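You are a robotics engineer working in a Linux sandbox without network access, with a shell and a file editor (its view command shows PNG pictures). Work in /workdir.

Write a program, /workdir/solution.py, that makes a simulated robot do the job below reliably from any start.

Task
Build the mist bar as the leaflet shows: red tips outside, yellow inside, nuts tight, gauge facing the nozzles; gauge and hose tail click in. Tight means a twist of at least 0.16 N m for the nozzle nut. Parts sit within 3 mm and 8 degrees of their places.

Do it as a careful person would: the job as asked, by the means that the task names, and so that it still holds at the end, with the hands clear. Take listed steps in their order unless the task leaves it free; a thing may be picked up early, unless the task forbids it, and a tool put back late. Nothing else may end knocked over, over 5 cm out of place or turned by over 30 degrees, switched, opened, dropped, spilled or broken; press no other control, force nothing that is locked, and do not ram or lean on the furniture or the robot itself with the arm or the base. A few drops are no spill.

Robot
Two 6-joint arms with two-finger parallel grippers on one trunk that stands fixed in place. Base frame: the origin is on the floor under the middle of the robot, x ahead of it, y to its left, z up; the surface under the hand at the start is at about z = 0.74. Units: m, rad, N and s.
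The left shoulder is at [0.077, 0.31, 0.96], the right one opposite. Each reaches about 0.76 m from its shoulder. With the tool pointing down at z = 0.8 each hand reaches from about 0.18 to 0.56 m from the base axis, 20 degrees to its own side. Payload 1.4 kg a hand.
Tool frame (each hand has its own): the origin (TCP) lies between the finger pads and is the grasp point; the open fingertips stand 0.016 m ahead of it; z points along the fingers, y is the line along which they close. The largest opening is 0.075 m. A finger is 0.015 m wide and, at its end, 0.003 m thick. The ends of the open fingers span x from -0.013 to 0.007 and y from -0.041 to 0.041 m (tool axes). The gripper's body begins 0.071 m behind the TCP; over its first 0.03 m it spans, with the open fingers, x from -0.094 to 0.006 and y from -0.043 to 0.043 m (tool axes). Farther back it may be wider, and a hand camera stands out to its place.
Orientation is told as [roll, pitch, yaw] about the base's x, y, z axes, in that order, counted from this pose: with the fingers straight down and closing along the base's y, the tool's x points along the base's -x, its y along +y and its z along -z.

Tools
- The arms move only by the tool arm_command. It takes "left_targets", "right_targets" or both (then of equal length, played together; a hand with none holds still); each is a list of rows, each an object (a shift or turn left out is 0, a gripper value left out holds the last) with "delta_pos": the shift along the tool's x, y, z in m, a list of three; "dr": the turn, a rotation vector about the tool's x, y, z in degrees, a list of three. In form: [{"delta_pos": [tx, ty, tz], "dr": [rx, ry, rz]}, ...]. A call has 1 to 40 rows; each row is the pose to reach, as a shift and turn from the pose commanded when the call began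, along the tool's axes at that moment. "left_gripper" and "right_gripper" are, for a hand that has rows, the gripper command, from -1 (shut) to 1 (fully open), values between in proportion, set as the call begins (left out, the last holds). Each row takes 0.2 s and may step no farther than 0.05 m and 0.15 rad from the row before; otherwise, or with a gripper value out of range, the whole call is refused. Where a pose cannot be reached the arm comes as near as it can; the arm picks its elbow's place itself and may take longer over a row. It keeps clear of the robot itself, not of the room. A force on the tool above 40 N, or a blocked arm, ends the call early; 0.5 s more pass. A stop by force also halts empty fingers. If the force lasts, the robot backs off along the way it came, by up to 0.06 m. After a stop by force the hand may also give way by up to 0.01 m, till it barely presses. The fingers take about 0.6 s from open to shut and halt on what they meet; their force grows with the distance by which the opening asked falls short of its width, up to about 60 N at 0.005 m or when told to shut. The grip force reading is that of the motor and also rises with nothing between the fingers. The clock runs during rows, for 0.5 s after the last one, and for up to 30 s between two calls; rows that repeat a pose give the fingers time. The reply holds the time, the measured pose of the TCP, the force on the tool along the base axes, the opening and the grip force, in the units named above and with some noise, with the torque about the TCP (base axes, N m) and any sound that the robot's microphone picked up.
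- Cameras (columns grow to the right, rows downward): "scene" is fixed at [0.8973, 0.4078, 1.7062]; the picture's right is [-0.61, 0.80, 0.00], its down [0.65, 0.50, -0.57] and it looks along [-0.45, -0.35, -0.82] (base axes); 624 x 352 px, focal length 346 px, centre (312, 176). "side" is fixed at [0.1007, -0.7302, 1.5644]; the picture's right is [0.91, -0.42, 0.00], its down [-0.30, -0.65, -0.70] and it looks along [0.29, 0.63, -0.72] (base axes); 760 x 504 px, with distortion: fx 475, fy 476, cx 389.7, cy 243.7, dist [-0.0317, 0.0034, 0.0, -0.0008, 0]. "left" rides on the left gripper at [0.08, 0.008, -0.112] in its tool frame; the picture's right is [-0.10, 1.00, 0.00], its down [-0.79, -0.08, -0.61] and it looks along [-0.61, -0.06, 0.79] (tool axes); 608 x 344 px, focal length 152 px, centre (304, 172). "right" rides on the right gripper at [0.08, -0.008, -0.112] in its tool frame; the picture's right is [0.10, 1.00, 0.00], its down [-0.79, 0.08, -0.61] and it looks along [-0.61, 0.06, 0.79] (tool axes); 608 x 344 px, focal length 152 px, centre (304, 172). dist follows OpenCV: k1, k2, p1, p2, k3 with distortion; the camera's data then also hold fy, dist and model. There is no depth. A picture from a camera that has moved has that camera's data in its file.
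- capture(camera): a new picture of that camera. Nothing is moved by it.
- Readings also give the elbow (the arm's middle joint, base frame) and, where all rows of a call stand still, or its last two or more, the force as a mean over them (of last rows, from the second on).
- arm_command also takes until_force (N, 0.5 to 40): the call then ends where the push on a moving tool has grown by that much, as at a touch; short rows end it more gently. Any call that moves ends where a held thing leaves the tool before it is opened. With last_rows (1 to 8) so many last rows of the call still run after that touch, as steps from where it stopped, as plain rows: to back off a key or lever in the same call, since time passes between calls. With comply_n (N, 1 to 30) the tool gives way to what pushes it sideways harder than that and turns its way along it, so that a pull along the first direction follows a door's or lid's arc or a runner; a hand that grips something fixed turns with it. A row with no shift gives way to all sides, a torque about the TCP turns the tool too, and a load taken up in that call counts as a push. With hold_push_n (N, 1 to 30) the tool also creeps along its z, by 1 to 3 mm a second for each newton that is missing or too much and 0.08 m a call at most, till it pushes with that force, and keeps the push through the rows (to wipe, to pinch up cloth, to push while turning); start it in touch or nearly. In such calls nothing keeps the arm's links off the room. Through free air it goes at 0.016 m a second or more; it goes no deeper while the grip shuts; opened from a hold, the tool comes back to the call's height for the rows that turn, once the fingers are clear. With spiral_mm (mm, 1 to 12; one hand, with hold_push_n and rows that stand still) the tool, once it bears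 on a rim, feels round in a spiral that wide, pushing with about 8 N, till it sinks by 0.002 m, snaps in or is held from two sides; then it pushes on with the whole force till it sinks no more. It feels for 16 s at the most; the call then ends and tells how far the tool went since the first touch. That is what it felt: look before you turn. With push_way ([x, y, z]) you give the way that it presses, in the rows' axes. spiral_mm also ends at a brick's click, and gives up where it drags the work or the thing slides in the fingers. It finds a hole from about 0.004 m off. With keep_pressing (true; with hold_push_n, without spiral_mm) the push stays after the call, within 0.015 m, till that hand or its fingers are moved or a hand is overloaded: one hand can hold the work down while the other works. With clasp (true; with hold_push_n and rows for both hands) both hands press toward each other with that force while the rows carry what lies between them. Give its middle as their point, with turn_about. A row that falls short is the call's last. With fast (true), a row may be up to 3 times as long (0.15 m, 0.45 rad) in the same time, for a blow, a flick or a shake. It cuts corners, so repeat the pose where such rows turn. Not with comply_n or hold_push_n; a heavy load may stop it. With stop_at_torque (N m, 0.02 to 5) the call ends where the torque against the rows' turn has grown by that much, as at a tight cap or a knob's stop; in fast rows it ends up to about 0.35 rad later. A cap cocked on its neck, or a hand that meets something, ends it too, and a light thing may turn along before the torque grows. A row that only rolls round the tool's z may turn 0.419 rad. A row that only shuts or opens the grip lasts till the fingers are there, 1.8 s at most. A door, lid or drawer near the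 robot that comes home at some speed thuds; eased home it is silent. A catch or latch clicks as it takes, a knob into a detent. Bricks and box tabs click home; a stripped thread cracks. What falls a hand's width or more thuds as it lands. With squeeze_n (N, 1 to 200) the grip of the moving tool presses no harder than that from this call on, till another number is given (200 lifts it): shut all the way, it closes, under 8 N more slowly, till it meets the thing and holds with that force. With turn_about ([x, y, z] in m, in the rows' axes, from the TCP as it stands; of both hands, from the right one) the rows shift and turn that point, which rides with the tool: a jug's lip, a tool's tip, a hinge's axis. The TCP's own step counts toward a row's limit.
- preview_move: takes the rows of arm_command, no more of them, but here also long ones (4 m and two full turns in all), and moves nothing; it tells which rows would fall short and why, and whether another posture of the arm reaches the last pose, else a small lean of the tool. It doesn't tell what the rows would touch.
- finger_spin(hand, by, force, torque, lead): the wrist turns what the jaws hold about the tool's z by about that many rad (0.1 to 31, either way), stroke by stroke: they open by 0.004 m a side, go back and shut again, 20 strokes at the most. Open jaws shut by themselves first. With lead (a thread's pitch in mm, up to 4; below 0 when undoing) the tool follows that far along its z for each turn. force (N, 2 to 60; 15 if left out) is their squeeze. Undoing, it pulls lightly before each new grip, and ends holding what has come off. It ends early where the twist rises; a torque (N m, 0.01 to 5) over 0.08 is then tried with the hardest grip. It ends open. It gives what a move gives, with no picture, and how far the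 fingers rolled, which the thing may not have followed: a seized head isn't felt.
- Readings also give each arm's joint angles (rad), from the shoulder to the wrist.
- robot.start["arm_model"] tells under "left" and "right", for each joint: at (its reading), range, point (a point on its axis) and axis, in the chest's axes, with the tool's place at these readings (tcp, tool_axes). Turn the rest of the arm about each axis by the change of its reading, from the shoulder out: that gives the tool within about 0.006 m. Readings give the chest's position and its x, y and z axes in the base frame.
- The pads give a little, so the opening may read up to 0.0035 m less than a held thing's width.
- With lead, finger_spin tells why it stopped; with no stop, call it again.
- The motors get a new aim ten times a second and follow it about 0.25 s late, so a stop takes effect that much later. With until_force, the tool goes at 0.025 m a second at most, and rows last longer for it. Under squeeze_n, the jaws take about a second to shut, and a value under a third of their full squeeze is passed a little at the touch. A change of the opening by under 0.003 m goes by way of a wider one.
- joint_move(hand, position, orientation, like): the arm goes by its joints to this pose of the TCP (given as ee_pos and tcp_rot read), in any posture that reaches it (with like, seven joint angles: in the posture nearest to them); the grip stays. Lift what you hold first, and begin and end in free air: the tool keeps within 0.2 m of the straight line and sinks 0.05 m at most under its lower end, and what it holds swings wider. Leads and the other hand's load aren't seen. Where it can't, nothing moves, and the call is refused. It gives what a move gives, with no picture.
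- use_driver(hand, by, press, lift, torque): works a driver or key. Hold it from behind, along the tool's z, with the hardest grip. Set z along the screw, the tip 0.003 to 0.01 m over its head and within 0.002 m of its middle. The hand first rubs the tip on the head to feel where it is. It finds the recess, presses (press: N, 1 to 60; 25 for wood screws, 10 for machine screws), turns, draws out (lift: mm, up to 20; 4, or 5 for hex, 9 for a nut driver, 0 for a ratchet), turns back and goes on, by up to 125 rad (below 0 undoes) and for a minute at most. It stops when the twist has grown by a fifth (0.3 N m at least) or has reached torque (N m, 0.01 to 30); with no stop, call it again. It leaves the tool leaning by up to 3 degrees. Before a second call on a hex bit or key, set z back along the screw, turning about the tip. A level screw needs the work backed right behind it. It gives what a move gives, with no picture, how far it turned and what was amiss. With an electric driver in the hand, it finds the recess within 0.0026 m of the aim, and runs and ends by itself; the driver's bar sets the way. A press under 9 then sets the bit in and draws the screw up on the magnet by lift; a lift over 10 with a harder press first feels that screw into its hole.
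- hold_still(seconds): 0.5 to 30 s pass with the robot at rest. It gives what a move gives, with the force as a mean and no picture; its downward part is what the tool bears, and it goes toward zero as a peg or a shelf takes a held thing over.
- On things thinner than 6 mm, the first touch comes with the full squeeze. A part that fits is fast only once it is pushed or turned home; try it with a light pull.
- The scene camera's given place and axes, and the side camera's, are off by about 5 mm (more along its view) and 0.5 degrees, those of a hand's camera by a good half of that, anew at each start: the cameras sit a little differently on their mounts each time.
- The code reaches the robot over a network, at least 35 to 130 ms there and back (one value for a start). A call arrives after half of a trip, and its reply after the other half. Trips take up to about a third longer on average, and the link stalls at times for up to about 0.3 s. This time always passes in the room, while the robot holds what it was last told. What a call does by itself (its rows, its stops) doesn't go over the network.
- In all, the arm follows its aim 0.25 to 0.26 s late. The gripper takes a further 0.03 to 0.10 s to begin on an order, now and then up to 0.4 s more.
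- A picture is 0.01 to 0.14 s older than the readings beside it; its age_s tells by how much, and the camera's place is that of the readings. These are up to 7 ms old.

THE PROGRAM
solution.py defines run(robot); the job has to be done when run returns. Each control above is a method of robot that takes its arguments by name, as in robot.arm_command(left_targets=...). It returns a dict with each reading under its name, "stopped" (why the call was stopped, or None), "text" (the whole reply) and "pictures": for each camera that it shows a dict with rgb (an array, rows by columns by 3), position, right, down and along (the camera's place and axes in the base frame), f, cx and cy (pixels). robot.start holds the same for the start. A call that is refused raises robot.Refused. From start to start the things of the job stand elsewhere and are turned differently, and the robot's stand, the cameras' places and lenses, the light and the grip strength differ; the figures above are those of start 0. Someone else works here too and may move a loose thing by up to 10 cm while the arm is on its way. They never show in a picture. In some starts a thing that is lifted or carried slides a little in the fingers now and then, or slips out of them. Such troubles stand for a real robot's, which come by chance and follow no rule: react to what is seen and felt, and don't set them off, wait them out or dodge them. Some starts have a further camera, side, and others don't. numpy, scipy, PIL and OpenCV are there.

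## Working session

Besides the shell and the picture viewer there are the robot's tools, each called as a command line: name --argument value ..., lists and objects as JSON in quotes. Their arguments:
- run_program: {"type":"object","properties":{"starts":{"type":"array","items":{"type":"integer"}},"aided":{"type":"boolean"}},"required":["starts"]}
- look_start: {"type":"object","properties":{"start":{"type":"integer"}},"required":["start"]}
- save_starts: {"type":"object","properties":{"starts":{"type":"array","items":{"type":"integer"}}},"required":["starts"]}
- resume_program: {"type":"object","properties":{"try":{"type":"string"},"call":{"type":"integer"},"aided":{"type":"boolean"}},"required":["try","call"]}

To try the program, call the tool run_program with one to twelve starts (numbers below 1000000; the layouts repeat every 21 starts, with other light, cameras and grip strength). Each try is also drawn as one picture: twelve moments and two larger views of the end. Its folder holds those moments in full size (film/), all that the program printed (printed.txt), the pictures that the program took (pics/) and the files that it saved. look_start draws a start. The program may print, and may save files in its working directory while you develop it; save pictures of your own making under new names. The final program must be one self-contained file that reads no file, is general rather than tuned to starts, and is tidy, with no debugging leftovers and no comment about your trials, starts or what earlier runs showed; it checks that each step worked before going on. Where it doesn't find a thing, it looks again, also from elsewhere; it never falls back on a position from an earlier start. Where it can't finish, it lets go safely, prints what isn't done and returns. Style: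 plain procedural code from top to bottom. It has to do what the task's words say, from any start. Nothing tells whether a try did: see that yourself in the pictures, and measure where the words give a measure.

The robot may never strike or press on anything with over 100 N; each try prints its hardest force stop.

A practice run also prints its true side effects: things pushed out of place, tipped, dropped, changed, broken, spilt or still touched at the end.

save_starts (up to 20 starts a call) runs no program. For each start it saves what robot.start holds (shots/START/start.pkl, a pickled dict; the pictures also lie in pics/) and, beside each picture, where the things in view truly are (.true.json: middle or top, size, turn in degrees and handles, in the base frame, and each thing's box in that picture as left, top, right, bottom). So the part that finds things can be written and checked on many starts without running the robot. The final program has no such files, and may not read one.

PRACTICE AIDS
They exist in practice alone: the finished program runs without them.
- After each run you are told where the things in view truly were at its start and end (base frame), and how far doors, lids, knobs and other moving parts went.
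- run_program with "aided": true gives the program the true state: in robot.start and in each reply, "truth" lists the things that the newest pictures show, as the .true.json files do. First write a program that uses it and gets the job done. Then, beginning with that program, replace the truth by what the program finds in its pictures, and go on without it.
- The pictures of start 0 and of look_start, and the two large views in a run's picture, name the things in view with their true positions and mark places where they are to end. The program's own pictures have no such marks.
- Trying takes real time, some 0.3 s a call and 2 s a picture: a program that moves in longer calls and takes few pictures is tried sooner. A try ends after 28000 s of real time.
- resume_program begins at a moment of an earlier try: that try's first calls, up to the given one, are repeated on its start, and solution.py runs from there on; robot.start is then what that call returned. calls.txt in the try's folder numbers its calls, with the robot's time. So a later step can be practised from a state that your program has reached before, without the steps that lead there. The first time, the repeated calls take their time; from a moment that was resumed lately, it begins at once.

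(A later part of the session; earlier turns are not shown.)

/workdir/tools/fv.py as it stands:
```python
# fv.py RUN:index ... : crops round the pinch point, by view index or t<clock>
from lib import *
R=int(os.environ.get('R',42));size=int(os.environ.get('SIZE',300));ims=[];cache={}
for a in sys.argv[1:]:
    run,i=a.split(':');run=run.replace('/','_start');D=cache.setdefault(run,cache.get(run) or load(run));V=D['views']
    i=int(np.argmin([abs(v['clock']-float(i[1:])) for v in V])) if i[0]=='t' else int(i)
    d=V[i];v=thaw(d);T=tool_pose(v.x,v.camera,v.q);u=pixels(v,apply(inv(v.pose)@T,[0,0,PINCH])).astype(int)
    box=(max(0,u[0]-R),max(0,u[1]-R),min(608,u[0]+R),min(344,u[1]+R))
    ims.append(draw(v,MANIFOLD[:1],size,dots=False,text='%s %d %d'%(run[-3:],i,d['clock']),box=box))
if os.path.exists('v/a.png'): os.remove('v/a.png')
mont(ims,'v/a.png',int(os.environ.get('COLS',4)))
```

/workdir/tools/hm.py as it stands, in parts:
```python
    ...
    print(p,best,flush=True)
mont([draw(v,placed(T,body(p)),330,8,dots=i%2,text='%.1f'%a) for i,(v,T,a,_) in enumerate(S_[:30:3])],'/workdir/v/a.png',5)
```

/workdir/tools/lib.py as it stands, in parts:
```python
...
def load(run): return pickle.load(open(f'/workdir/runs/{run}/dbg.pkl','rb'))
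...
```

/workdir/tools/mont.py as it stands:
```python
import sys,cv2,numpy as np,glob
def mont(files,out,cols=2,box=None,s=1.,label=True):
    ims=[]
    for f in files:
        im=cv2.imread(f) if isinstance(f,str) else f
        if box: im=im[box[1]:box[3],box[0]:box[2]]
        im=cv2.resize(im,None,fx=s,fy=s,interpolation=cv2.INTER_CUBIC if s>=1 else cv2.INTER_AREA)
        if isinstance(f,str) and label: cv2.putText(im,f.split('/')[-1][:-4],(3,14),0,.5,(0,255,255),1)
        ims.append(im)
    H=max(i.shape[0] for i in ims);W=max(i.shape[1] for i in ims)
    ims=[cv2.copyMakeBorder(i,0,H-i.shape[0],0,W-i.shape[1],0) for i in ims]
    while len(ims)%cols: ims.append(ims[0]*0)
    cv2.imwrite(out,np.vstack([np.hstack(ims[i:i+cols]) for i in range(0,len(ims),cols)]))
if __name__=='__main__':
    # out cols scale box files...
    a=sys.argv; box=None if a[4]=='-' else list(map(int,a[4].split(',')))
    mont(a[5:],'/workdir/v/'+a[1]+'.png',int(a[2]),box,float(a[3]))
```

run_program --starts '[65,67,68,134,72,74,96,77,100,146]' --aided true

```text
start 65: the program ran to its end; ended at 2784 s after 1108 calls; force stops 0; side effects: none; picture: runs/033_start65/film.png
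truly, at the start (base frame, m): mist bar manifold middle [0.521, -0.004, 0.775], turned -87.0 degrees; nozzle strainer middle [0.486, 0.501, 0.755], turned 70.0 degrees; red spray tip middle [0.361, 0.078, 0.749], turned 45.0 degrees; nozzle strainer middle [0.443, 0.374, 0.763], turned -23.0 degrees; yellow spray tip middle [0.486, 0.274, 0.757], turned -136.0 degrees; nozzle strainer middle [0.535, 0.176, 0.763], turned 97.0 degrees; yellow spray tip middle [0.35, 0.002, 0.749], turned 39.0 degrees; nozzle strainer middle [0.342, 0.227, 0.747], turned -87.0 degrees; red spray tip middle [0.388, 0.158, 0.757], turned 3.0 degrees; nozzle nut middle [0.498, -0.368, 0.759], turned 119.0 degrees; nozzle nut middle [0.35, -0.08, 0.751], turned -146.0 degrees; nozzle nut middle [0.547, -0.168, 0.759], turned -31.0 degrees; nozzle nut middle [0.644, -0.189, 0.759], turned -129.0 degrees; pressure gauge middle [0.565, 0.401, 0.787], turned 103.0 degrees; hose tail middle [0.629, -0.249, 0.776], turned 22.0 degrees; white fittings board middle [0.518, -0.295, 0.749], turned -88.0 degrees
truly, at the end (base frame, m): mist bar manifold middle [0.52, -0.005, 0.775], turned -87.0 degrees; red spray tip middle [0.504, -0.092, 0.824], turned 44.0 degrees; yellow spray tip middle [0.498, 0.023, 0.824], turned -168.0 degrees; yellow spray tip middle [0.501, -0.035, 0.824], turned 66.0 degrees; red spray tip middle [0.494, 0.08, 0.824], turned -2.0 degrees; nozzle nut middle [0.504, -0.093, 0.814], turned 90.0 degrees; nozzle nut middle [0.494, 0.081, 0.814], turned -111.0 degrees; nozzle nut middle [0.497, 0.023, 0.814], turned -94.0 degrees; nozzle nut middle [0.501, -0.035, 0.814], turned -152.0 degrees; pressure gauge middle [0.562, 0.384, 0.767], turned 34.0 degrees; hose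 tail middle [0.57, -0.06, 0.814], turned 33.0 degrees; white fittings board middle [0.518, -0.295, 0.749], turned -88.0 degrees; white parts board middle [0.489, 0.283, 0.75], turned -84.0 degrees
TIMEOUT
fitted 13 loose 0
sim 2784 s, real 3460 s, cpu 468 s, 309 views, 329 MB

start 67: the program ran to its end; ended at 2230 s after 1002 calls; force stops 0; side effects: none; picture: runs/033_start67/film.png
truly, at the start (base frame, m): mist bar manifold middle [0.593, -0.021, 0.775], turned -95.0 degrees; nozzle strainer middle [0.679, 0.257, 0.763], turned -94.0 degrees; red spray tip middle [0.397, 0.269, 0.749], turned 147.0 degrees; nozzle strainer middle [0.402, 0.368, 0.755], turned 119.0 degrees; yellow spray tip middle [0.41, 0.028, 0.749], turned 149.0 degrees; nozzle strainer middle [0.392, -0.119, 0.755], turned 91.0 degrees; yellow spray tip middle [0.37, 0.21, 0.749], turned -159.0 degrees; nozzle strainer middle [0.591, 0.169, 0.763], turned -19.0 degrees; red spray tip middle [0.651, 0.352, 0.757], turned -128.0 degrees; nozzle nut middle [0.462, -0.098, 0.751], turned 111.0 degrees; nozzle nut middle [0.49, -0.389, 0.759], turned 76.0 degrees; nozzle nut middle [0.441, -0.49, 0.751], turned -116.0 degrees; nozzle nut middle [0.575, -0.354, 0.759], turned -37.0 degrees; pressure gauge middle [0.474, -0.046, 0.779], turned 7.0 degrees; hose tail middle [0.674, -0.274, 0.776], turned 114.0 degrees; white parts board middle [0.573, 0.276, 0.75], turned -93.0 degrees
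truly, at the end (base frame, m): mist bar manifold middle [0.592, -0.022, 0.775], turned -95.0 degrees; red spray tip middle [0.563, -0.106, 0.824], turned 81.0 degrees; yellow spray tip middle [0.568, -0.049, 0.824], turned 158.0 degrees; yellow spray tip middle [0.573, 0.009, 0.824], turned -179.0 degrees; red spray tip middle [0.579, 0.066, 0.824], turned -169.0 degrees; nozzle nut middle [0.578, 0.067, 0.814], turned 78.0 degrees; nozzle nut middle [0.569, -0.049, 0.814], turned 54.0 degrees; nozzle nut middle [0.564, -0.106, 0.814], turned -110.0 degrees; nozzle nut middle [0.574, 0.009, 0.814], turned -66.0 degrees; pressure gauge middle [0.644, 0.032, 0.826], turned -95.0 degrees; hose tail middle [0.634, -0.083, 0.814], turned 139.0 degrees; white fittings board middle [0.557, -0.295, 0.749], turned -90.0 degrees; white parts board middle [0.573, 0.276, 0.75], turned -93.0 degrees
fitted 14 loose 0
sim 2230 s, real 2989 s, cpu 225 s, 238 views, 304 MB

start 68: the program ran to its end; ended at 2148 s after 938 calls; force stops 0; side effects: none; picture: runs/033_start68/film.png
truly, at the start (base frame, m): mist bar manifold middle [0.582, 0.082, 0.775], turned -94.0 degrees; nozzle strainer middle [0.488, 0.464, 0.763], turned -176.0 degrees; red spray tip middle [0.379, 0.434, 0.757], turned 102.0 degrees; nozzle strainer middle [0.448, 0.184, 0.755], turned 79.0 degrees; yellow spray tip middle [0.514, 0.361, 0.757], turned 95.0 degrees; nozzle strainer middle [0.443, 0.22, 0.755], turned -177.0 degrees; yellow spray tip middle [0.544, 0.445, 0.757], turned -144.0 degrees; nozzle strainer middle [0.621, 0.277, 0.763], turned -147.0 degrees; red spray tip middle [0.406, 0.574, 0.749], turned -13.0 degrees; nozzle nut middle [0.578, -0.108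, 0.759], turned -23.0 degrees; nozzle nut middle [0.482, -0.298, 0.759], turned -79.0 degrees; nozzle nut middle [0.425, 0.134, 0.751], turned 33.0 degrees; nozzle nut middle [0.539, -0.329, 0.759], turned -175.0 degrees; pressure gauge middle [0.381, 0.2, 0.779], turned -144.0 degrees; hose tail middle [0.318, -0.134, 0.752], turned -84.0 degrees; white parts board middle [0.507, 0.385, 0.75], turned -90.0 degrees
truly, at the end (base frame, m): mist bar manifold middle [0.581, 0.081, 0.775], turned -93.0 degrees; nozzle strainer middle [0.565, 0.168, 0.804], turned 148.0 degrees; red spray tip middle [0.555, -0.004, 0.824], turned 54.0 degrees; nozzle strainer middle [0.555, -0.004, 0.804], turned -6.0 degrees; yellow spray tip middle [0.558, 0.053, 0.824], turned 62.0 degrees; nozzle strainer middle [0.558, 0.054, 0.804], turned -127.0 degrees; yellow spray tip middle [0.562, 0.111, 0.824], turned 175.0 degrees; nozzle strainer middle [0.562, 0.111, 0.804], turned -158.0 degrees; red spray tip middle [0.565, 0.168, 0.824], turned -70.0 degrees; nozzle nut middle [0.562, 0.111, 0.814], turned 2.0 degrees; nozzle nut middle [0.558, 0.053, 0.814], turned -21.0 degrees; nozzle nut middle [0.565, 0.169, 0.814], turned 56.0 degrees; nozzle nut middle [0.555, -0.005, 0.814], turned 173.0 degrees; pressure gauge middle [0.631, 0.136, 0.826], turned -94.0 degrees; hose tail middle [0.625, 0.02, 0.814], turned 114.0 degrees; white parts board middle [0.507, 0.385, 0.75], turned -90.0 degrees
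fitted 14 loose 0
sim 2148 s, real 2965 s, cpu 249 s, 214 views, 260 MB

start 134: the program ran to its end; ended at 2843 s after 1506 calls; force stops 0; side effects: none; picture: runs/033_start134/film.png
truly, at the start (base frame, m): mist bar manifold middle [0.495, 0.048, 0.775], turned -138.0 degrees; nozzle strainer middle [0.788, 0.465, 0.755], turned -109.0 degrees; red spray tip middle [0.773, 0.237, 0.757], turned 114.0 degrees; nozzle strainer middle [0.511, 0.227, 0.755], turned -99.0 degrees; yellow spray tip middle [0.748, 0.132, 0.757], turned -118.0 degrees; nozzle strainer middle [0.761, 0.402, 0.763], turned 78.0 degrees; yellow spray tip middle [0.581, 0.183, 0.749], turned 71.0 degrees; nozzle strainer middle [0.546, -0.068, 0.755], turned 106.0 degrees; red spray tip middle [0.723, 0.372, 0.757], turned -50.0 degrees; nozzle nut middle [0.503, -0.112, 0.751], turned 170.0 degrees; nozzle nut middle [0.229, -0.16, 0.759], turned 54.0 degrees; nozzle nut middle [0.348, 0.138, 0.751], turned 22.0 degrees; nozzle nut middle [0.364, -0.087, 0.759], turned 47.0 degrees; pressure gauge middle [0.795, 0.178, 0.787], turned 120.0 degrees; hose tail middle [0.451, 0.168, 0.768], turned -90.0 degrees; white fittings board middle [0.286, -0.165, 0.749], turned -133.0 degrees
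truly, at the end (base frame, m): mist bar manifold middle [0.493, 0.048, 0.775], turned -137.0 degrees; nozzle strainer middle [0.541, 0.123, 0.804], turned -12.0 degrees; red spray tip middle [0.416, 0.004, 0.824], turned 86.0 degrees; nozzle strainer middle [0.416, 0.004, 0.804], turned -17.0 degrees; yellow spray tip middle [0.457, 0.043, 0.824], turned -149.0 degrees; nozzle strainer middle [0.499, 0.083, 0.804], turned 38.0 degrees; yellow spray tip middle [0.5, 0.083, 0.824], turned 99.0 degrees; nozzle strainer middle [0.457, 0.043, 0.803], turned 113.0 degrees; red spray tip middle [0.542, 0.123, 0.824], turned -66.0 degrees; nozzle nut middle [0.457, 0.044, 0.814], turned 112.0 degrees; nozzle nut middle [0.415, 0.004, 0.814], turned -125.0 degrees; nozzle nut middle [0.542, 0.123, 0.814], turned 21.0 degrees; nozzle nut middle [0.499, 0.083, 0.814], turned 38.0 degrees; pressure gauge middle [0.567, 0.054, 0.826], turned -136.0 degrees; hose tail middle [0.483, -0.026, 0.814], turned -115.0 degrees; white fittings board middle [0.286, -0.165, 0.749], turned -133.0 degrees
fitted 14 loose 0
sim 2843 s, real 3776 s, cpu 358 s, 350 views, 266 MB

start 72: the program ran to its end; ended at 1910 s after 924 calls; force stops 0; side effects: none; picture: runs/033_start72/film.png
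truly, at the start (base frame, m): mist bar manifold middle [0.395, -0.21, 0.775], turned 87.0 degrees; nozzle strainer middle [0.291, 0.258, 0.755], turned -126.0 degrees; red spray tip middle [0.552, 0.063, 0.749], turned -75.0 degrees; nozzle strainer middle [0.461, 0.218, 0.747], turned 1.0 degrees; yellow spray tip middle [0.568, -0.094, 0.749], turned 146.0 degrees; nozzle strainer middle [0.504, 0.031, 0.763], turned 57.0 degrees; yellow spray tip middle [0.54, -0.184, 0.749], turned -87.0 degrees; nozzle strainer middle [0.283, -0.152, 0.755], turned 46.0 degrees; red spray tip middle [0.444, 0.163, 0.757], turned 148.0 degrees; nozzle nut middle [0.504, -0.27, 0.751], turned 25.0 degrees; nozzle nut middle [0.268, -0.243, 0.751], turned -160.0 degrees; nozzle nut middle [0.387, -0.393, 0.759], turned 164.0 degrees; nozzle nut middle [0.3, -0.628, 0.759], turned -39.0 degrees; pressure gauge middle [0.388, 0.28, 0.779], turned -76.0 degrees; hose tail middle [0.411, -0.587, 0.776], turned -174.0 degrees; white fittings board middle [0.399, -0.522, 0.749], turned -72.0 degrees
truly, at the end (base frame, m): mist bar manifold middle [0.396, -0.21, 0.775], turned 87.0 degrees; nozzle strainer middle [0.421, -0.124, 0.804], turned -127.0 degrees; red spray tip middle [0.412, -0.297, 0.824], turned -116.0 degrees; nozzle strainer middle [0.419, -0.182, 0.804], turned 124.0 degrees; yellow spray tip middle [0.418, -0.182, 0.824], turned 121.0 degrees; nozzle strainer middle [0.415, -0.24, 0.804], turned 25.0 degrees; yellow spray tip middle [0.416, -0.239, 0.824], turned -89.0 degrees; nozzle strainer middle [0.412, -0.297, 0.804], turned -26.0 degrees; red spray tip middle [0.421, -0.124, 0.824], turned 115.0 degrees; nozzle nut middle [0.419, -0.182, 0.814], turned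 67.0 degrees; nozzle nut middle [0.422, -0.124, 0.814], turned 160.0 degrees; nozzle nut middle [0.416, -0.24, 0.814], turned 169.0 degrees; nozzle nut middle [0.413, -0.298, 0.814], turned 9.0 degrees; pressure gauge middle [0.346, -0.265, 0.826], turned 88.0 degrees; hose tail middle [0.352, -0.149, 0.814], turned -110.0 degrees; white fittings board middle [0.399, -0.522, 0.749], turned -72.0 degrees
fitted 14 loose 0
sim 1910 s, real 2667 s, cpu 210 s, 223 views, 261 MB

start 74: the program ran to its end; ended at 1745 s after 820 calls; force stops 0; side effects: none; picture: runs/033_start74/film.png
truly, at the start (base frame, m): mist bar manifold middle [0.517, 0.195, 0.775], turned -90.0 degrees; nozzle strainer middle [0.65, 0.475, 0.763], turned -52.0 degrees; red spray tip middle [0.56, 0.497, 0.757], turned 10.0 degrees; nozzle strainer middle [0.33, 0.207, 0.755], turned 103.0 degrees; yellow spray tip middle [0.507, 0.397, 0.757], turned 5.0 degrees; nozzle strainer middle [0.438, 0.658, 0.755], turned 119.0 degrees; yellow spray tip middle [0.422, 0.252, 0.749], turned -8.0 degrees; nozzle strainer middle [0.372, 0.343, 0.747], turned -75.0 degrees; red spray tip middle [0.398, 0.155, 0.749], turned 112.0 degrees; nozzle nut middle [0.436, -0.213, 0.759], turned 131.0 degrees; nozzle nut middle [0.648, 0.239, 0.751], turned 158.0 degrees; nozzle nut middle [0.391, 0.197, 0.751], turned -1.0 degrees; nozzle nut middle [0.646, -0.115, 0.759], turned -7.0 degrees; pressure gauge middle [0.402, 0.573, 0.787], turned -95.0 degrees; hose tail middle [0.597, -0.095, 0.776], turned 52.0 degrees; white fittings board middle [0.525, -0.116, 0.749], turned -86.0 degrees
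truly, at the end (base frame, m): mist bar manifold middle [0.516, 0.194, 0.775], turned -90.0 degrees; nozzle strainer middle [0.495, 0.223, 0.804], turned -75.0 degrees; red spray tip middle [0.496, 0.281, 0.824], turned -16.0 degrees; nozzle strainer middle [0.494, 0.108, 0.804], turned 96.0 degrees; yellow spray tip middle [0.495, 0.223, 0.824], turned 4.0 degrees; nozzle strainer middle [0.495, 0.281, 0.804], turned 74.0 degrees; yellow spray tip middle [0.494, 0.166, 0.824], turned -23.0 degrees; nozzle strainer middle [0.494, 0.166, 0.804], turned -34.0 degrees; red spray tip middle [0.494, 0.108, 0.824], turned 135.0 degrees; nozzle nut middle [0.494, 0.107, 0.814], turned 133.0 degrees; nozzle nut middle [0.495, 0.281, 0.814], turned 173.0 degrees; nozzle nut middle [0.495, 0.223, 0.814], turned 11.0 degrees; nozzle nut middle [0.494, 0.165, 0.814], turned -13.0 degrees; pressure gauge middle [0.563, 0.252, 0.826], turned -90.0 degrees; hose tail middle [0.562, 0.136, 0.814], turned 52.0 degrees; white parts board middle [0.52, 0.475, 0.75], turned -89.0 degrees
fitted 14 loose 0
sim 1745 s, real 2544 s, cpu 184 s, 202 views, 260 MB

start 96: the program ran to its end; ended at 1747 s after 741 calls; force stops 0; side effects: none; picture: runs/033_start96/film.png
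truly, at the start (base frame, m): mist bar manifold middle [0.589, -0.008, 0.775], turned 6.0 degrees; nozzle strainer middle [0.495, 0.358, 0.763], turned -31.0 degrees; red spray tip middle [0.485, 0.433, 0.749], turned -70.0 degrees; nozzle strainer middle [0.705, 0.185, 0.755], turned -66.0 degrees; yellow spray tip middle [0.394, 0.107, 0.749], turned -76.0 degrees; nozzle strainer middle [0.601, 0.112, 0.763], turned -47.0 degrees; yellow spray tip middle [0.537, 0.34, 0.757], turned 92.0 degrees; nozzle strainer middle [0.587, 0.294, 0.763], turned -157.0 degrees; red spray tip middle [0.491, -0.144, 0.749], turned 49.0 degrees; nozzle nut middle [0.428, -0.029, 0.751], turned 176.0 degrees; nozzle nut middle [0.562, -0.304, 0.759], turned 127.0 degrees; nozzle nut middle [0.403, -0.324, 0.751], turned -83.0 degrees; nozzle nut middle [0.518, -0.551, 0.751], turned -178.0 degrees; pressure gauge middle [0.789, 0.249, 0.779], turned -25.0 degrees; hose tail middle [0.423, -0.142, 0.768], turned 37.0 degrees; white parts board middle [0.557, 0.235, 0.75], turned -90.0 degrees
truly, at the end (base frame, m): mist bar manifold middle [0.588, -0.009, 0.775], turned 6.0 degrees; nozzle strainer middle [0.677, -0.02, 0.804], turned -63.0 degrees; red spray tip middle [0.678, -0.02, 0.824], turned -117.0 degrees; nozzle strainer middle [0.561, -0.033, 0.804], turned -76.0 degrees; yellow spray tip middle [0.619, -0.025, 0.824], turned 76.0 degrees; red spray tip middle [0.504, -0.039, 0.824], turned 55.0 degrees; nozzle nut middle [0.428, -0.029, 0.751], turned 176.0 degrees; nozzle nut middle [0.562, -0.033, 0.819], turned 142.0 degrees; nozzle nut middle [0.635, 0.009, 0.754], turned -18.0 degrees; nozzle nut middle [0.504, -0.039, 0.819], turned -116.0 degrees; pressure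 gauge middle [0.448, 0.409, 0.78], turned 45.0 degrees; hose tail middle [0.423, -0.142, 0.768], turned 37.0 degrees; white fittings board middle [0.585, -0.315, 0.749], turned -90.0 degrees; white parts board middle [0.557, 0.235, 0.75], turned -90.0 degrees
TIMEOUT
fitted 8 loose 1
sim 1746 s, real 2302 s, cpu 329 s, 265 views, 302 MB

start 77: the program ran to its end; ended at 2802 s after 1391 calls; force stops 0; side effects: none; picture: runs/033_start77/film.png
truly, at the start (base frame, m): mist bar manifold middle [0.625, -0.002, 0.775], turned 101.0 degrees; nozzle strainer middle [0.616, 0.449, 0.755], turned 122.0 degrees; red spray tip middle [0.552, 0.235, 0.757], turned -147.0 degrees; nozzle strainer middle [0.489, -0.003, 0.755], turned 31.0 degrees; yellow spray tip middle [0.424, -0.066, 0.749], turned -169.0 degrees; nozzle strainer middle [0.395, 0.274, 0.755], turned 178.0 degrees; yellow spray tip middle [0.476, 0.332, 0.757], turned -88.0 degrees; nozzle strainer middle [0.627, 0.377, 0.763], turned -85.0 degrees; red spray tip middle [0.703, 0.158, 0.757], turned 141.0 degrees; nozzle nut middle [0.401, -0.402, 0.751], turned -179.0 degrees; nozzle nut middle [0.561, -0.35, 0.759], turned -88.0 degrees; nozzle nut middle [0.402, -0.355, 0.751], turned 74.0 degrees; nozzle nut middle [0.493, -0.09, 0.751], turned -63.0 degrees; pressure gauge middle [0.422, 0.449, 0.779], turned -44.0 degrees; hose tail middle [0.69, -0.25, 0.776], turned 20.0 degrees; white fittings board middle [0.576, -0.31, 0.749], turned -92.0 degrees
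truly, at the end (base frame, m): mist bar manifold middle [0.622, -0.003, 0.775], turned 101.0 degrees; nozzle strainer middle [0.626, 0.085, 0.804], turned -160.0 degrees; red spray tip middle [0.627, 0.085, 0.824], turned 170.0 degrees; yellow spray tip middle [0.648, -0.028, 0.824], turned -173.0 degrees; yellow spray tip middle [0.638, 0.029, 0.824], turned -100.0 degrees; nozzle strainer middle [0.637, 0.029, 0.804], turned -111.0 degrees; red spray tip middle [0.659, -0.084, 0.824], turned 100.0 degrees; nozzle nut middle [0.659, -0.085, 0.814], turned 73.0 degrees; nozzle nut middle [0.637, 0.029, 0.814], turned -36.0 degrees; nozzle nut middle [0.648, -0.028, 0.814], turned 78.0 degrees; nozzle nut middle [0.626, 0.086, 0.814], turned -99.0 degrees; pressure gauge middle [0.587, -0.069, 0.826], turned 101.0 degrees; hose tail middle [0.565, 0.045, 0.814], turned 52.0 degrees; white fittings board middle [0.576, -0.31, 0.749], turned -92.0 degrees; white parts board middle [0.572, 0.279, 0.75], turned -89.0 degrees
fitted 14 loose 0
sim 2802 s, real 3595 s, cpu 249 s, 294 views, 312 MB

start 100: the program ran to its end; ended at 2542 s after 1207 calls; force stops 0; side effects: none; picture: runs/033_start100/film.png
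truly, at the start (base frame, m): mist bar manifold middle [0.519, -0.106, 0.775], turned 89.0 degrees; nozzle strainer middle [0.694, 0.221, 0.755], turned 18.0 degrees; red spray tip middle [0.399, 0.17, 0.757], turned 103.0 degrees; nozzle strainer middle [0.611, 0.245, 0.763], turned 138.0 degrees; yellow spray tip middle [0.757, 0.126, 0.749], turned 23.0 degrees; nozzle strainer middle [0.35, -0.119, 0.755], turned 175.0 degrees; yellow spray tip middle [0.337, 0.198, 0.749], turned -76.0 degrees; nozzle strainer middle [0.744, 0.18, 0.755], turned -74.0 degrees; red spray tip middle [0.534, 0.111, 0.757], turned 30.0 degrees; nozzle nut middle [0.539, -0.313, 0.759], turned 92.0 degrees; nozzle nut middle [0.418, -0.244, 0.755], turned -176.0 degrees; nozzle nut middle [0.414, -0.548, 0.751], turned 137.0 degrees; nozzle nut middle [0.49, -0.303, 0.759], turned -165.0 degrees; pressure gauge middle [0.599, 0.065, 0.787], turned 128.0 degrees; hose tail middle [0.34, -0.322, 0.768], turned 147.0 degrees; white fittings board middle [0.522, -0.387, 0.749], turned -91.0 degrees
truly, at the end (base frame, m): mist bar manifold middle [0.518, -0.106, 0.775], turned 88.0 degrees; red spray tip middle [0.542, -0.02, 0.824], turned 83.0 degrees; yellow spray tip middle [0.538, -0.136, 0.824], turned 82.0 degrees; yellow spray tip middle [0.54, -0.078, 0.824], turned -154.0 degrees; red spray tip middle [0.536, -0.194, 0.824], turned -15.0 degrees; nozzle nut middle [0.538, -0.136, 0.814], turned 106.0 degrees; nozzle nut middle [0.542, -0.02, 0.814], turned 34.0 degrees; nozzle nut middle [0.536, -0.194, 0.814], turned 161.0 degrees; nozzle nut middle [0.54, -0.078, 0.814], turned -116.0 degrees; pressure gauge middle [0.469, -0.163, 0.826], turned 89.0 degrees; hose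 tail middle [0.473, -0.047, 0.814], turned -170.0 degrees; white fittings board middle [0.522, -0.387, 0.749], turned -91.0 degrees; white parts board middle [0.507, 0.185, 0.75], turned -90.0 degrees
fitted 14 loose 0
sim 2542 s, real 3468 s, cpu 341 s, 303 views, 264 MB

start 146: the program ran to its end; ended at 2175 s after 1005 calls; force stops 0; side effects: none; picture: runs/033_start146/film.png
truly, at the start (base frame, m): mist bar manifold middle [0.517, 0.138, 0.775], turned 87.0 degrees; nozzle strainer middle [0.497, 0.3, 0.755], turned -130.0 degrees; red spray tip middle [0.392, 0.406, 0.749], turned 173.0 degrees; nozzle strainer middle [0.399, 0.179, 0.755], turned 142.0 degrees; yellow spray tip middle [0.796, 0.43, 0.749], turned 124.0 degrees; nozzle strainer middle [0.414, 0.23, 0.755], turned 84.0 degrees; yellow spray tip middle [0.644, 0.316, 0.757], turned 37.0 degrees; nozzle strainer middle [0.406, 0.27, 0.755], turned -32.0 degrees; red spray tip middle [0.549, 0.62, 0.749], turned 61.0 degrees; nozzle nut middle [0.542, -0.253, 0.759], turned -103.0 degrees; nozzle nut middle [0.388, 0.118, 0.751], turned -154.0 degrees; nozzle nut middle [0.522, -0.151, 0.759], turned 118.0 degrees; nozzle nut middle [0.43, -0.115, 0.759], turned 65.0 degrees; pressure gauge middle [0.473, 0.621, 0.779], turned -170.0 degrees; hose tail middle [0.611, -0.224, 0.776], turned -5.0 degrees; white parts board middle [0.557, 0.435, 0.75], turned -90.0 degrees
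truly, at the end (base frame, m): mist bar manifold middle [0.516, 0.138, 0.775], turned 86.0 degrees; nozzle strainer middle [0.538, 0.165, 0.804], turned -149.0 degrees; red spray tip middle [0.531, 0.05, 0.824], turned 122.0 degrees; nozzle strainer middle [0.531, 0.05, 0.804], turned 131.0 degrees; yellow spray tip middle [0.538, 0.165, 0.824], turned 100.0 degrees; nozzle strainer middle [0.535, 0.108, 0.804], turned 90.0 degrees; yellow spray tip middle [0.535, 0.108, 0.824], turned 12.0 degrees; nozzle strainer middle [0.542, 0.223, 0.804], turned -132.0 degrees; red spray tip middle [0.543, 0.223, 0.824], turned -15.0 degrees; nozzle nut middle [0.532, 0.05, 0.814], turned -137.0 degrees; nozzle nut middle [0.543, 0.223, 0.814], turned -143.0 degrees; nozzle nut middle [0.535, 0.108, 0.814], turned 149.0 degrees; nozzle nut middle [0.539, 0.166, 0.814], turned 68.0 degrees; pressure gauge middle [0.466, 0.083, 0.826], turned 86.0 degrees; hose tail middle [0.473, 0.199, 0.814], turned 37.0 degrees; white parts board middle [0.557, 0.435, 0.75], turned -90.0 degrees
fitted 14 loose 0
sim 2175 s, real 3000 s, cpu 234 s, 252 views, 260 MB
```

```bash
cd /workdir; W=150 tools/g 033_start65 1870 2800 "." "refine|nudge|dial" | head -120
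```

```text
1871 ! right None {'heard': 'snap'} [-0.4, 0.1, 4.1]
1871 push 3 [0.1 0.5 -0.4] snap
1881 seated? 0.61 0.90 [0.3 0.2 0.8 7.9 -1.6 0.2] TRUE [-0.2 -0.2 -0.] tilt 0 yaw 33.0
1881 STEP 13 gauge put_in call 861
1881 route gauge left tilt 30 cost 0.7 9.7 slant 0.0 side 3 VIA [0.432 0.45 0.74] 0
1910 locate gauge 1.26 0.60 0.67 1 err [-0.8 1.9 2.5] tilt 0 yaw 103.0
1910 route gauge left tilt -15 cost 2.1 5.0 slant 0.0 side 2 
1922 take 0 [0.5 0. -31.5] err [-0.6 2. 2.5] tilt 0 yaw 103.0
1925 NOT TAKEN gauge [0.5699 0.4027 0.768] False
1925 STEP 13 gauge put_in call 871
1925 route gauge left tilt 30 cost 0.0 9.0 slant 0.0 side 3 VIA [0.432 0.45 0.74] 0
1947 locate gauge 1.27 0.60 0.67 1 err [0.3 0.7 2.3] tilt 0 yaw 103.0
1947 route gauge left tilt -15 cost 3.6 6.5 slant 0.0 side 2 
1958 take 0 [-6.2 0.1 -42.4] err [2.3 1.5 1.3] tilt 0 yaw 103.0
1962 take 1 [-0.6 -2. -8.3] err [5.3 18.5 21.3] tilt 67 yaw 34.0
1965 NOT TAKEN gauge [0.5724 0.4022 0.7668] False
1965 STEP 13 gauge put_in call 882
1965 route gauge left tilt 30 cost 0.0 8.9 slant 0.0 side 3 VIA [0.432 0.45 0.74] 0
1989 locate gauge 0.67 0.27 0.60 64 err [-13.4 7.9 11.8] tilt 67 yaw 34.0
1995 locate gauge 1.10 0.59 0.58 68 err [0.9 1.6 1.2] tilt 67 yaw 34.0
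1995 route gauge left tilt -25 cost 0.1 7.9 slant 0.0 side 0 VIA [0.432 0.45 0.74] 0
2010 take 0 [2.3 -0.4 -38.2] err [0.9 1.7 1.3] tilt 67 yaw 34.0
2013 NOT TAKEN gauge [0.5841 0.397 0.7602] False
2052 fingers left 0.97 [-0.1 0.]
2091 fingers right 0.97 [-0.1 0.3]
2096 furniture 1 2 13
2096 parts 1 g0.8@0.584,0.396/65
2096 STEP 13 gauge put_in call 928
2096 route gauge left tilt -20 cost 2.2 4.6 slant 0.0 side 2 
2118 locate gauge 1.19 0.55 0.70 67 err [0.5 1.3 1.9] tilt 67 yaw 34.0
2118 route gauge left tilt -50 cost 0.4 8.6 slant 0.0 side 0 VIA [0.4 0.09 0.74] 0
2136 take 0 [-0.1 -0.5 -41.1] err [0.8 0.8 1.6] tilt 67 yaw 34.0
2139 NOT TAKEN gauge [0.5833 0.3959 0.7602] False
2139 STEP 13 gauge put_in call 936
2139 route gauge left tilt -15 cost 1.6 9.4 slant 0.0 side 0 VIA [0.432 0.45 0.74] 0
2160 locate gauge 1.19 0.56 0.69 67 err [1. 0.8 2.2] tilt 67 yaw 34.0
2160 route gauge left tilt -15 cost 1.6 9.4 slant 0.0 side 0 VIA [0.432 0.45 0.74] 0
2177 take 0 [1.2 -0. -40.8] err [1.3 0.4 1.9] tilt 67 yaw 34.0
2180 NOT TAKEN gauge [0.5835 0.396 0.7607] False
2180 STEP 13 gauge put_in call 944
2180 route gauge left tilt -55 cost 1.8 10.1 slant 0.0 side 0 VIA [0.4 0.09 0.74] 0
2200 locate gauge 1.20 0.56 0.70 67 err [1.5 -0.2 1.7] tilt 67 yaw 34.0
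2200 route gauge left tilt -55 cost 1.8 10.0 slant 0.0 side 0 VIA [0.4 0.09 0.74] 0
2216 take 0 [-1. 0.3 -39.1] err [1.5 -0.2 1.8] tilt 67 yaw 34.0
2220 NOT TAKEN gauge [0.5834 0.3951 0.7603] False
2257 fingers left 0.97 [-0.1 0.]
2297 fingers right 0.97 [-0.1 0.3]
2302 furniture 1 2 13
2302 parts 1 g0.8@0.585,0.394/67
2302 STEP 13 gauge put_in call 988
2302 route gauge left tilt -20 cost 3.8 6.2 slant 0.0 side 2 
2329 locate gauge 1.06 0.62 0.51 68 err [1.2 0.7 2.1] tilt 67 yaw 34.0
2338 locate gauge 1.14 0.58 0.63 67 err [1. 0.6 2.1] tilt 67 yaw 34.0
2338 route gauge left tilt -15 cost 3.1 10.9 slant 0.0 side 0 VIA [0.432 0.45 0.74] 0
2358 take 0 [1.4 0.6 -41.6] err [1. 0.7 2.] tilt 67 yaw 34.0
2360 NOT TAKEN gauge [0.5836 0.3959 0.7608] False
2360 STEP 13 gauge put_in call 998
2360 route gauge left tilt -40 cost 3.5 11.5 slant 0.0 side 0 VIA [0.432 0.45 0.74] 0
2381 locate gauge 1.18 0.55 0.69 67 err [0.6 1.2 2.1] tilt 67 yaw 34.0
2381 route gauge left tilt -40 cost 3.5 11.5 slant 0.0 side 0 VIA [0.432 0.45 0.74] 0
2399 take 0 [0.6 0.2 -38.8] err [0.6 1.2 2.] tilt 67 yaw 34.0
2402 NOT TAKEN gauge [0.583 0.3965 0.7606] False
2402 STEP 13 gauge put_in call 1006
2402 route gauge left tilt -55 cost 4.2 12.5 slant 0.0 side 0 VIA [0.4 0.09 0.74] 0
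2422 locate gauge 1.15 0.53 0.68 67 err [0.7 1.6 2.3] tilt 67 yaw 34.0
2422 route gauge left tilt -55 cost 4.2 12.5 slant 0.0 side 0 VIA [0.4 0.09 0.74] 0
2439 take 0 [0.8 -0.4 -39.3] err [1.1 1. 1.9] tilt 67 yaw 34.0
2442 NOT TAKEN gauge [0.5833 0.3968 0.7606] False
2481 fingers left 0.95 [-0.1 -0.2]
2520 fingers right 0.97 [0. 0.3]
2524 furniture 1 2 13
2524 parts 0 
2604 furniture 1 2 13
2604 parts 1 g0.8@0.584,0.396/66
2604 STEP 13 gauge put_in call 1067
2604 route gauge left tilt -20 cost 5.2 7.6 slant 0.0 side 2 
2633 locate gauge 1.17 0.54 0.69 67 err [-0.4 0.8 2.] tilt 67 yaw 34.0
2633 route gauge left tilt -15 cost 5.0 12.8 slant 0.0 side 0 VIA [0.432 0.45 0.74] 0
2649 take 0 [2.4 -0.1 -39.4] err [-0.2 0.5 1.9] tilt 67 yaw 34.0
2652 NOT TAKEN gauge [0.5832 0.3955 0.7606] False
2652 STEP 13 gauge put_in call 1075
2652 route gauge left tilt -60 cost 5.3 14.0 slant 0.0 side 0 VIA [0.4 0.09 0.74] 0
2672 locate gauge 1.18 0.55 0.69 67 err [0.2 -0.1 1.6] tilt 67 yaw 34.0
2672 route gauge left tilt -60 cost 5.2 14.0 slant 0.0 side 0 VIA [0.4 0.09 0.74] 0
2689 take 0 [1.9 0.7 -33.4] err [0. 0.2 1.8] tilt 67 yaw 34.0
2692 NOT TAKEN gauge [0.5833 0.395 0.7602] False
2692 STEP 13 gauge put_in call 1083
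2692 route gauge left tilt -15 cost 6.5 14.3 slant 0.0 side 0 VIA [0.432 0.45 0.74] 0
2714 locate gauge 0.99 0.60 0.45 68 err [1.3 0.4 1.4] tilt 67 yaw 34.0
2723 locate gauge 1.12 0.57 0.61 68 err [1. 0.1 1.7] tilt 67 yaw 34.0
2723 route gauge left tilt -15 cost 6.5 14.4 slant 0.0 side 0 VIA [0.432 0.45 0.74] 0
2743 take 0 [1.5 0.8 -39.1] err [1.1 0.1 1.7] tilt 67 yaw 34.0
2746 NOT TAKEN gauge [0.5841 0.3957 0.7606] False
```

```bash
cd /workdir && W=150 tools/g 033_start96 700 1800 "STEP|SLID|NOT |GONE|LOST|BLOCKER|MISSING|TIGHT|REFUSED|ROUGH|MOVED|dragged|anchor|!|seated|parts|route" | head -90
```

```text
 705 seated? 0.46 0.59 [-0.1 0. 0.1 -8.4 17.7 0.2] TRUE [-0.5 0.2 -0.] tilt 0 yaw -77.0
 705 STEP 7 yellow tip put_in call 336
 705 route yellow tip left tilt 48 cost 0.2 1.4 slant 0.0 side 34 
 719 route yellow tip left tilt 48 cost 0.1 1.3 slant 0.0 side 35 
 768 seated? 0.50 0.79 [0.1 1. -0.4 17.6 -52.2 0.] TRUE [-1.1 0.7 -0.] tilt 0 yaw 77.0
 768 STEP 8 nut put_in call 374
 768 route nut right tilt 25 cost 1.6 1.7 slant 0.0 side 34 
 792 route nut right tilt 25 cost 0.1 0.2 slant 0.0 side 33 
 843 seated? 0.55 0.68 [0.1 -0.3 0.2 -5.1 13.7 0.1] TRUE [0.1 -0.4 -0.] tilt 0 yaw -116.0
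 843 STEP 9 nut put_in call 413
 843 route nut right tilt 35 cost 0.2 0.6 slant 0.0 side 35 
 857 route nut right tilt 35 cost 0.2 0.6 slant 0.0 side 35 
 906 seated? 0.16 0.08 [-0.4 0.7 -1.8 -4.7 -70.6 -0.5] TRUE [-57.9 -0.4 -0.] tilt 0 yaw -116.0
 915 seated? 0.12 0.07 [0.4 -0.5 -1.3 -83.8 -69.3 -0.3] TRUE [-58. -0.4 -0.] tilt 0 yaw -116.0
 920 seated? 0.12 0.07 [0.6 1.3 -0.2 -70.4 -124.5 -2.] TRUE [-57.9 -0.4 -0.] tilt 0 yaw -116.0
 920 NOT SEATED
1033 parts 5 h1.4@0.422,-0.143/0 n1.6@0.561,-0.304/1 n1.4@0.426,-0.029/0 g1.2@0.789,0.246/0 n1.5@0.617,-0.004/33
1033 STEP 9 nut put_in call 500
1033 route nut right tilt 30 cost 1.2 1.7 slant 0.0 side 0 
1072 route nut right tilt 35 cost 0.4 0.7 slant 0.0 side 0 
1120 seated? 0.50 0.77 [-0.7 -0.5 1. -16.8 33.4 0.4] TRUE [0.5 0. -0.] tilt 0 yaw 142.0
1120 TIP MISSING 0.0
1120 NOT SEATED
1129 STEP 6 yellow tip put_in call 539
1218 parts 5 h1.3@0.421,-0.143/1 n1.5@0.425,-0.028/0 g1.3@0.790,0.249/0 n1.4@0.613,0.015/85 n1.2@0.647,0.013/85
1310 parts 6 h1.3@0.420,-0.143/0 n1.5@0.425,-0.029/0 g1.3@0.787,0.246/0 n1.1@0.611,0.544/11 n1.1@0.558,0.534/11 y0.8@0.773,0.238/102
1310 STEP 6 yellow tip put_in call 595
1364 NOT TAKEN yellow tip [0.7849 0.2498 0.7631] True
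1364 route gauge left tilt 66 cost 4.0 4.1 slant 0.0 side 0 
1372 route gauge left tilt 64 cost 4.2 4.4 slant 0.0 side 0 
1438 STEP 6 yellow tip put_in call 646
1438 route yellow tip left tilt 15 cost 4.2 8.9 slant 0.0 side 35 VIA [0.42 0.062 0.74] 0
1458 GONE yellow tip [0.7849 0.2498 0.7631] False
1541 parts 5 h1.3@0.420,-0.143/0 n1.5@0.425,-0.028/0 g1.2@0.446,0.410/1 n1.4@0.613,0.014/85 n0.8@0.916,-0.267/20
1631 parts 5 h1.4@0.420,-0.142/0 n1.5@0.425,-0.029/0 g1.4@0.445,0.407/1 n1.1@0.622,0.537/11 n1.0@0.557,0.536/11
1631 STEP 6 yellow tip put_in call 706
```

```bash
cd /workdir && W=150 CAL=zzz tools/g 033_start65 1910 2013 "." "dial"; W=150 CAL=zzz tools/g 033_start96 857 906 "." "refine"; cat tools/lib.py
```

```text
1910 cal left none
1910 locate gauge 1.26 0.60 0.67 1 err [-0.8 1.9 2.5] tilt 0 yaw 103.0
1910 route gauge left tilt -15 cost 2.1 5.0 slant 0.0 side 2 
1922 cal left none
1922 refine gauge 0.49 0.00 [1.3 -0. -1.1]
1922 take 0 [0.5 0. -31.5] err [-0.6 2. 2.5] tilt 0 yaw 103.0
1925 NOT TAKEN gauge [0.5699 0.4027 0.768] False
1925 STEP 13 gauge put_in call 871
1925 route gauge left tilt 30 cost 0.0 9.0 slant 0.0 side 3 VIA [0.432 0.45 0.74] 0
1941 cal left 0.45 370 [-0.3 -2.5 -0.3 2.1 0.5 -3.9] chi 2
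1947 cal left none
1947 locate gauge 1.27 0.60 0.67 1 err [0.3 0.7 2.3] tilt 0 yaw 103.0
1947 route gauge left tilt -15 cost 3.6 6.5 slant 0.0 side 2 
1958 cal left none
1958 refine gauge 0.54 0.00 [0.6 -0. -0.6]
1958 refine gauge 0.58 0.00 [1.3 0.7 -0.4]
1958 take 0 [-6.2 0.1 -42.4] err [2.3 1.5 1.3] tilt 0 yaw 103.0
1962 cal left none
1962 refine gauge 0.12 0.00 [-3.7 2.7 -0.1]
1962 take 1 [-0.6 -2. -8.3] err [5.3 18.5 21.3] tilt 67 yaw 34.0
1965 NOT TAKEN gauge [0.5724 0.4022 0.7668] False
1965 STEP 13 gauge put_in call 882
1965 route gauge left tilt 30 cost 0.0 8.9 slant 0.0 side 3 VIA [0.432 0.45 0.74] 0
1983 cal left 0.44 381 [-1.6 -0.9 -0.7 1.9 1.6 -0.7] chi 2
1989 cal left none
1989 locate gauge 0.67 0.27 0.60 64 err [-13.4 7.9 11.8] tilt 67 yaw 34.0
1995 cal left none
1995 locate gauge 1.10 0.59 0.58 68 err [0.9 1.6 1.2] tilt 67 yaw 34.0
1995 route gauge left tilt -25 cost 0.1 7.9 slant 0.0 side 0 VIA [0.432 0.45 0.74] 0
2010 cal left none
2010 refine gauge 0.55 0.00 [0. -0. 0.]
2010 refine gauge 0.46 0.00 [0.2 -0.1 0.]
2010 take 0 [2.3 -0.4 -38.2] err [0.9 1.7 1.3] tilt 67 yaw 34.0
2013 NOT TAKEN gauge [0.5841 0.397 0.7602] False
 857 cal right 0.47 601 [-1.7 0.3 -0.7 -1. 2.4 5.2] chi 2
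 857 locate nut 1.35 0.58 0.76 1 err [0.1 -0.1 0.2] tilt 0 yaw -83.0
 857 route nut right tilt 35 cost 0.2 0.6 slant 0.0 side 35 
 861 cal right 0.44 613 [-0.5 0.1 -0.5 -0.7 0.5 3.5] chi 1
 861 take 0 [1.3 -1.1 -24.2] err [0.6 -0.6 0.3] tilt 0 yaw -83.0
 864 cal right 0.46 572 [-1. -0.1 -1.3 -3.7 1.6 3.9] chi 2
 864 take 1 [0.7 0.3 -1.5] err [0.8 -0.3 0.] tilt 0 yaw -83.0
 866 nudge 2 [0.5 0. 0.5] [-2.9 -0.5 -2.]
 866 cal right 0.45 572 [-1. 0.6 -0.7 -1.1 1.8 3.8] chi 1
 866 take 2 [1.4 0.2 0.2] err [1.1 -0.2 0.1] tilt 0 yaw -83.0
 871 gap 0.0277 0.028 [1.4 -0.2 14.5]
 874 cal right 0.46 608 [-0.8 0.1 0.1 0.2 0.8 2.9] chi 1
 874 held 0.70 0.70 0.76 [-0. -0. 0.2 1.5] [0. -0. 0.7 6.3] 0.0269 err [0.5 -0.3 0.9] tilt 0 yaw -83.0
 874 bring cost 0.5
 882 cal right 0.56 660 [1.4 -1.8 0.3 -1.3 -1.2 -5.6] chi 3
 882 held 0.66 0.66 0.80 [-0. -0.3 0.2 2.2] [-0. -0.1 0.6 4.9] 0.0269 err [1.5 -1.2 1.] tilt 0 yaw -54.0
 882 dip aim [0. -0.1 22.] foot [-1.8 1. 37.8] TRUE [-2.4 1.5 37.] tilt 0 yaw -54.0
 884 nudge 2 [0.4 0.5 0.3] [-2. -1.1 -0.6]
 886 cal right 0.54 609 [0.7 -1. 0.3 -0.9 -1. -4.4] chi 1
 886 held 0.60 0.59 0.79 [-0. -0.2 0.1 0.6] [0. -0.2 0.5 4.4] 0.0269 err [0.7 -0.8 0.4] tilt 1 yaw -55.0
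 886 dip aim [0. -0.1 22.] foot [-1.2 -1.2 25.2] TRUE [-1.7 -0.7 25.] tilt 1 yaw -55.0
 890 nudge 4 [-0.1 0.4 0.5] [2.3 -2. -1.7]
 895 push 2 [-1.9 -0.2 -3.4] 
 896 push 3.5 [-0.1 0.2 -3.6] 
 896 cal right 0.51 495 [-0.7 -0.3 -0.9 0.3 2. -2.5] chi 1
 896 held 0.66 0.66 0.80 [0. -0.3 0.1 0.5] [0. -0.2 0.5 -1.] 0.0269 err [0.2 0.3 -0.4] tilt 1 yaw -55.0
 896 foot 0 [-2. -1.4 7.4] in 0.96 TRUE [-2.7 -1.6 7.] tilt 1 yaw -55.0
 901 cal right 0.56 662 [0.6 0.1 1.6 1.4 -2.7 -1.3] chi 3
 906 cal right 0.55 737 [0.2 -0.8 0.4 -2.2 -0.2 -0.4] chi 1
 906 seated? 0.16 0.08 [-0.4 0.7 -1.8 -4.7 -70.6 -0.5] TRUE [-57.9 -0.4 -0.] tilt 0 yaw -116.0
import os; os.environ["OPENBLAS_NUM_THREADS"]="1"
import sys,json,glob,pickle,time; sys.path.insert(0,'/workdir/dev'); sys.path.insert(0,'/workdir/tools')
import S
from S import *
from mont import mont
np.set_printoptions(precision=4,suppress=True,linewidth=190)
NAMES={'nozzle strainer':'strainer','red spray tip':'red tip','yellow spray tip':'yellow tip','nozzle nut':'nut','hose tail':'hose tail','pressure gauge':'gauge'}
HALF={'strainer':.0155,'red tip':.009,'yellow tip':.009,'nut':.011,'hose tail':.028,'gauge':.0395}
def truth(s):
    T={}
    for f in glob.glob(f'/workdir/shots/{s}/pics/*.true.json'):
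        for t in json.load(open(f))['things']: T[(t['name'],tuple(t['centre']))]=t
    return list(T.values())
def start(s): return pickle.load(open(f'/workdir/shots/{s}/start.pkl','rb'))
def draw(view,solids,size=300,pad=10,dots=True,text='',box=None):
    uv=outline(within(view,getattr(view,"bare",view.free)),solids,[])[1];H,W=view.rgb.shape[:2]
    al=pixels(view,apply(inv(view.pose),corners(solids)))
    x0,y0,x1,y1=box or (*np.clip(al.min(0)-pad,0,[W-9,H-9]).astype(int),*np.clip(al.max(0)+pad,9,[W,H]).astype(int))
    s=min(size/(x1-x0),size/(y1-y0))
    im=cv2.resize(view.rgb[y0:y1,x0:x1,::-1],None,fx=s,fy=s,interpolation=cv2.INTER_CUBIC)
    for u in uv if dots else (): cv2.circle(im,tuple((((u-[x0,y0]+.5)*s-.5)*8).round().astype(int).tolist()),8,(255,0,255),-1,cv2.LINE_AA,3)
    cv2.putText(im,text,(3,13),0,.45,(0,255,255),1)
    return im
def thaw(d):
    d=d if len(d["x"])==51 else dict(d,x=np.zeros(51))
    rgb=cv2.imread(d['file']) if 'file' in d else cv2.imdecode(d['png'],1);sm=cv2.GaussianBlur(rgb.astype(np.float32),(0,0),.6)
    un=lambda b:np.unpackbits(b)[:rgb.size//3].reshape(rgb.shape[:2])*np.uint8(64)
    v=Record(**{**d,'free':un(d['free']),'bare':un(d['bare'])},rgb=rgb,tones=np.int16(sm@OPPONENT.T*64),maps={c:np.uint8(m*64) for c,m in colour_maps(sm).items()});v.pose=camera_pose(v.x,v);return v
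def load(run): return pickle.load(open(f'/workdir/runs/{run}/dbg.pkl','rb'))
def world(s=0):
    return begin(Record(start=start(s%21)))
def surveyed(run,n=18):
    D=load(run);w=world();V=[thaw(d) for d in D['views'][:n]];q=DBG.quiet;DBG.quiet=True
    for v in V: calibrate(w,v,True)
    for v in V: v.pose=camera_pose(w.x,v)
    DBG.quiet=q;T={(t['name'],tuple(t['centre'])):t for v in V for t in v.truth}.values()
    m=[t for t in T if 'manif' in t['name']][0]
    A=manifold_pose(w.x)@inv(frame([*m['centre'][:2],TABLE])@turn('z',np.radians(m['yaw'])))
    return w,V,[dict(t,c=apply(A,t['centre']),T=A@frame(t['centre'])@turn('z',np.radians(t['yaw']))) for t in T]
cv2.setNumThreads(1)
```

```bash
cd /workdir && cat > tools/full.py <<'E'
# full.py RUN/START:t ... : whole views by clock
from lib import *
ims=[];cache={}
for a in sys.argv[1:]:
    run,t=a.split(':');run=run.replace('/','_start');D=cache.setdefault(run,cache.get(run) or load(run))
    v=min(D['views'],key=lambda v:abs(v['clock']-float(t)))
    im=np.ascontiguousarray(cv2.resize(cv2.imread(v['file']),(608,344))[...,::-1]);cv2.putText(im,a,(3,335),0,.5,(0,255,255),1);ims.append(im)
if len(ims)%2: ims.append(ims[0]*0)
cv2.imwrite('/workdir/v/a.png',np.vstack([np.hstack(ims[i:i+2]) for i in range(0,len(ims),2)]))
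E
python tools/full.py 033/65:1922 033/65:1958 033/65:1962 033/65:2010 033/65:2136 033/65:2177; cp v/a.png v/b.png; R=50 python tools/fv.py 033/96:t882 033/96:t886 033/96:t896 033/96:t901 033/96:t906
```

```text
(no output)
```

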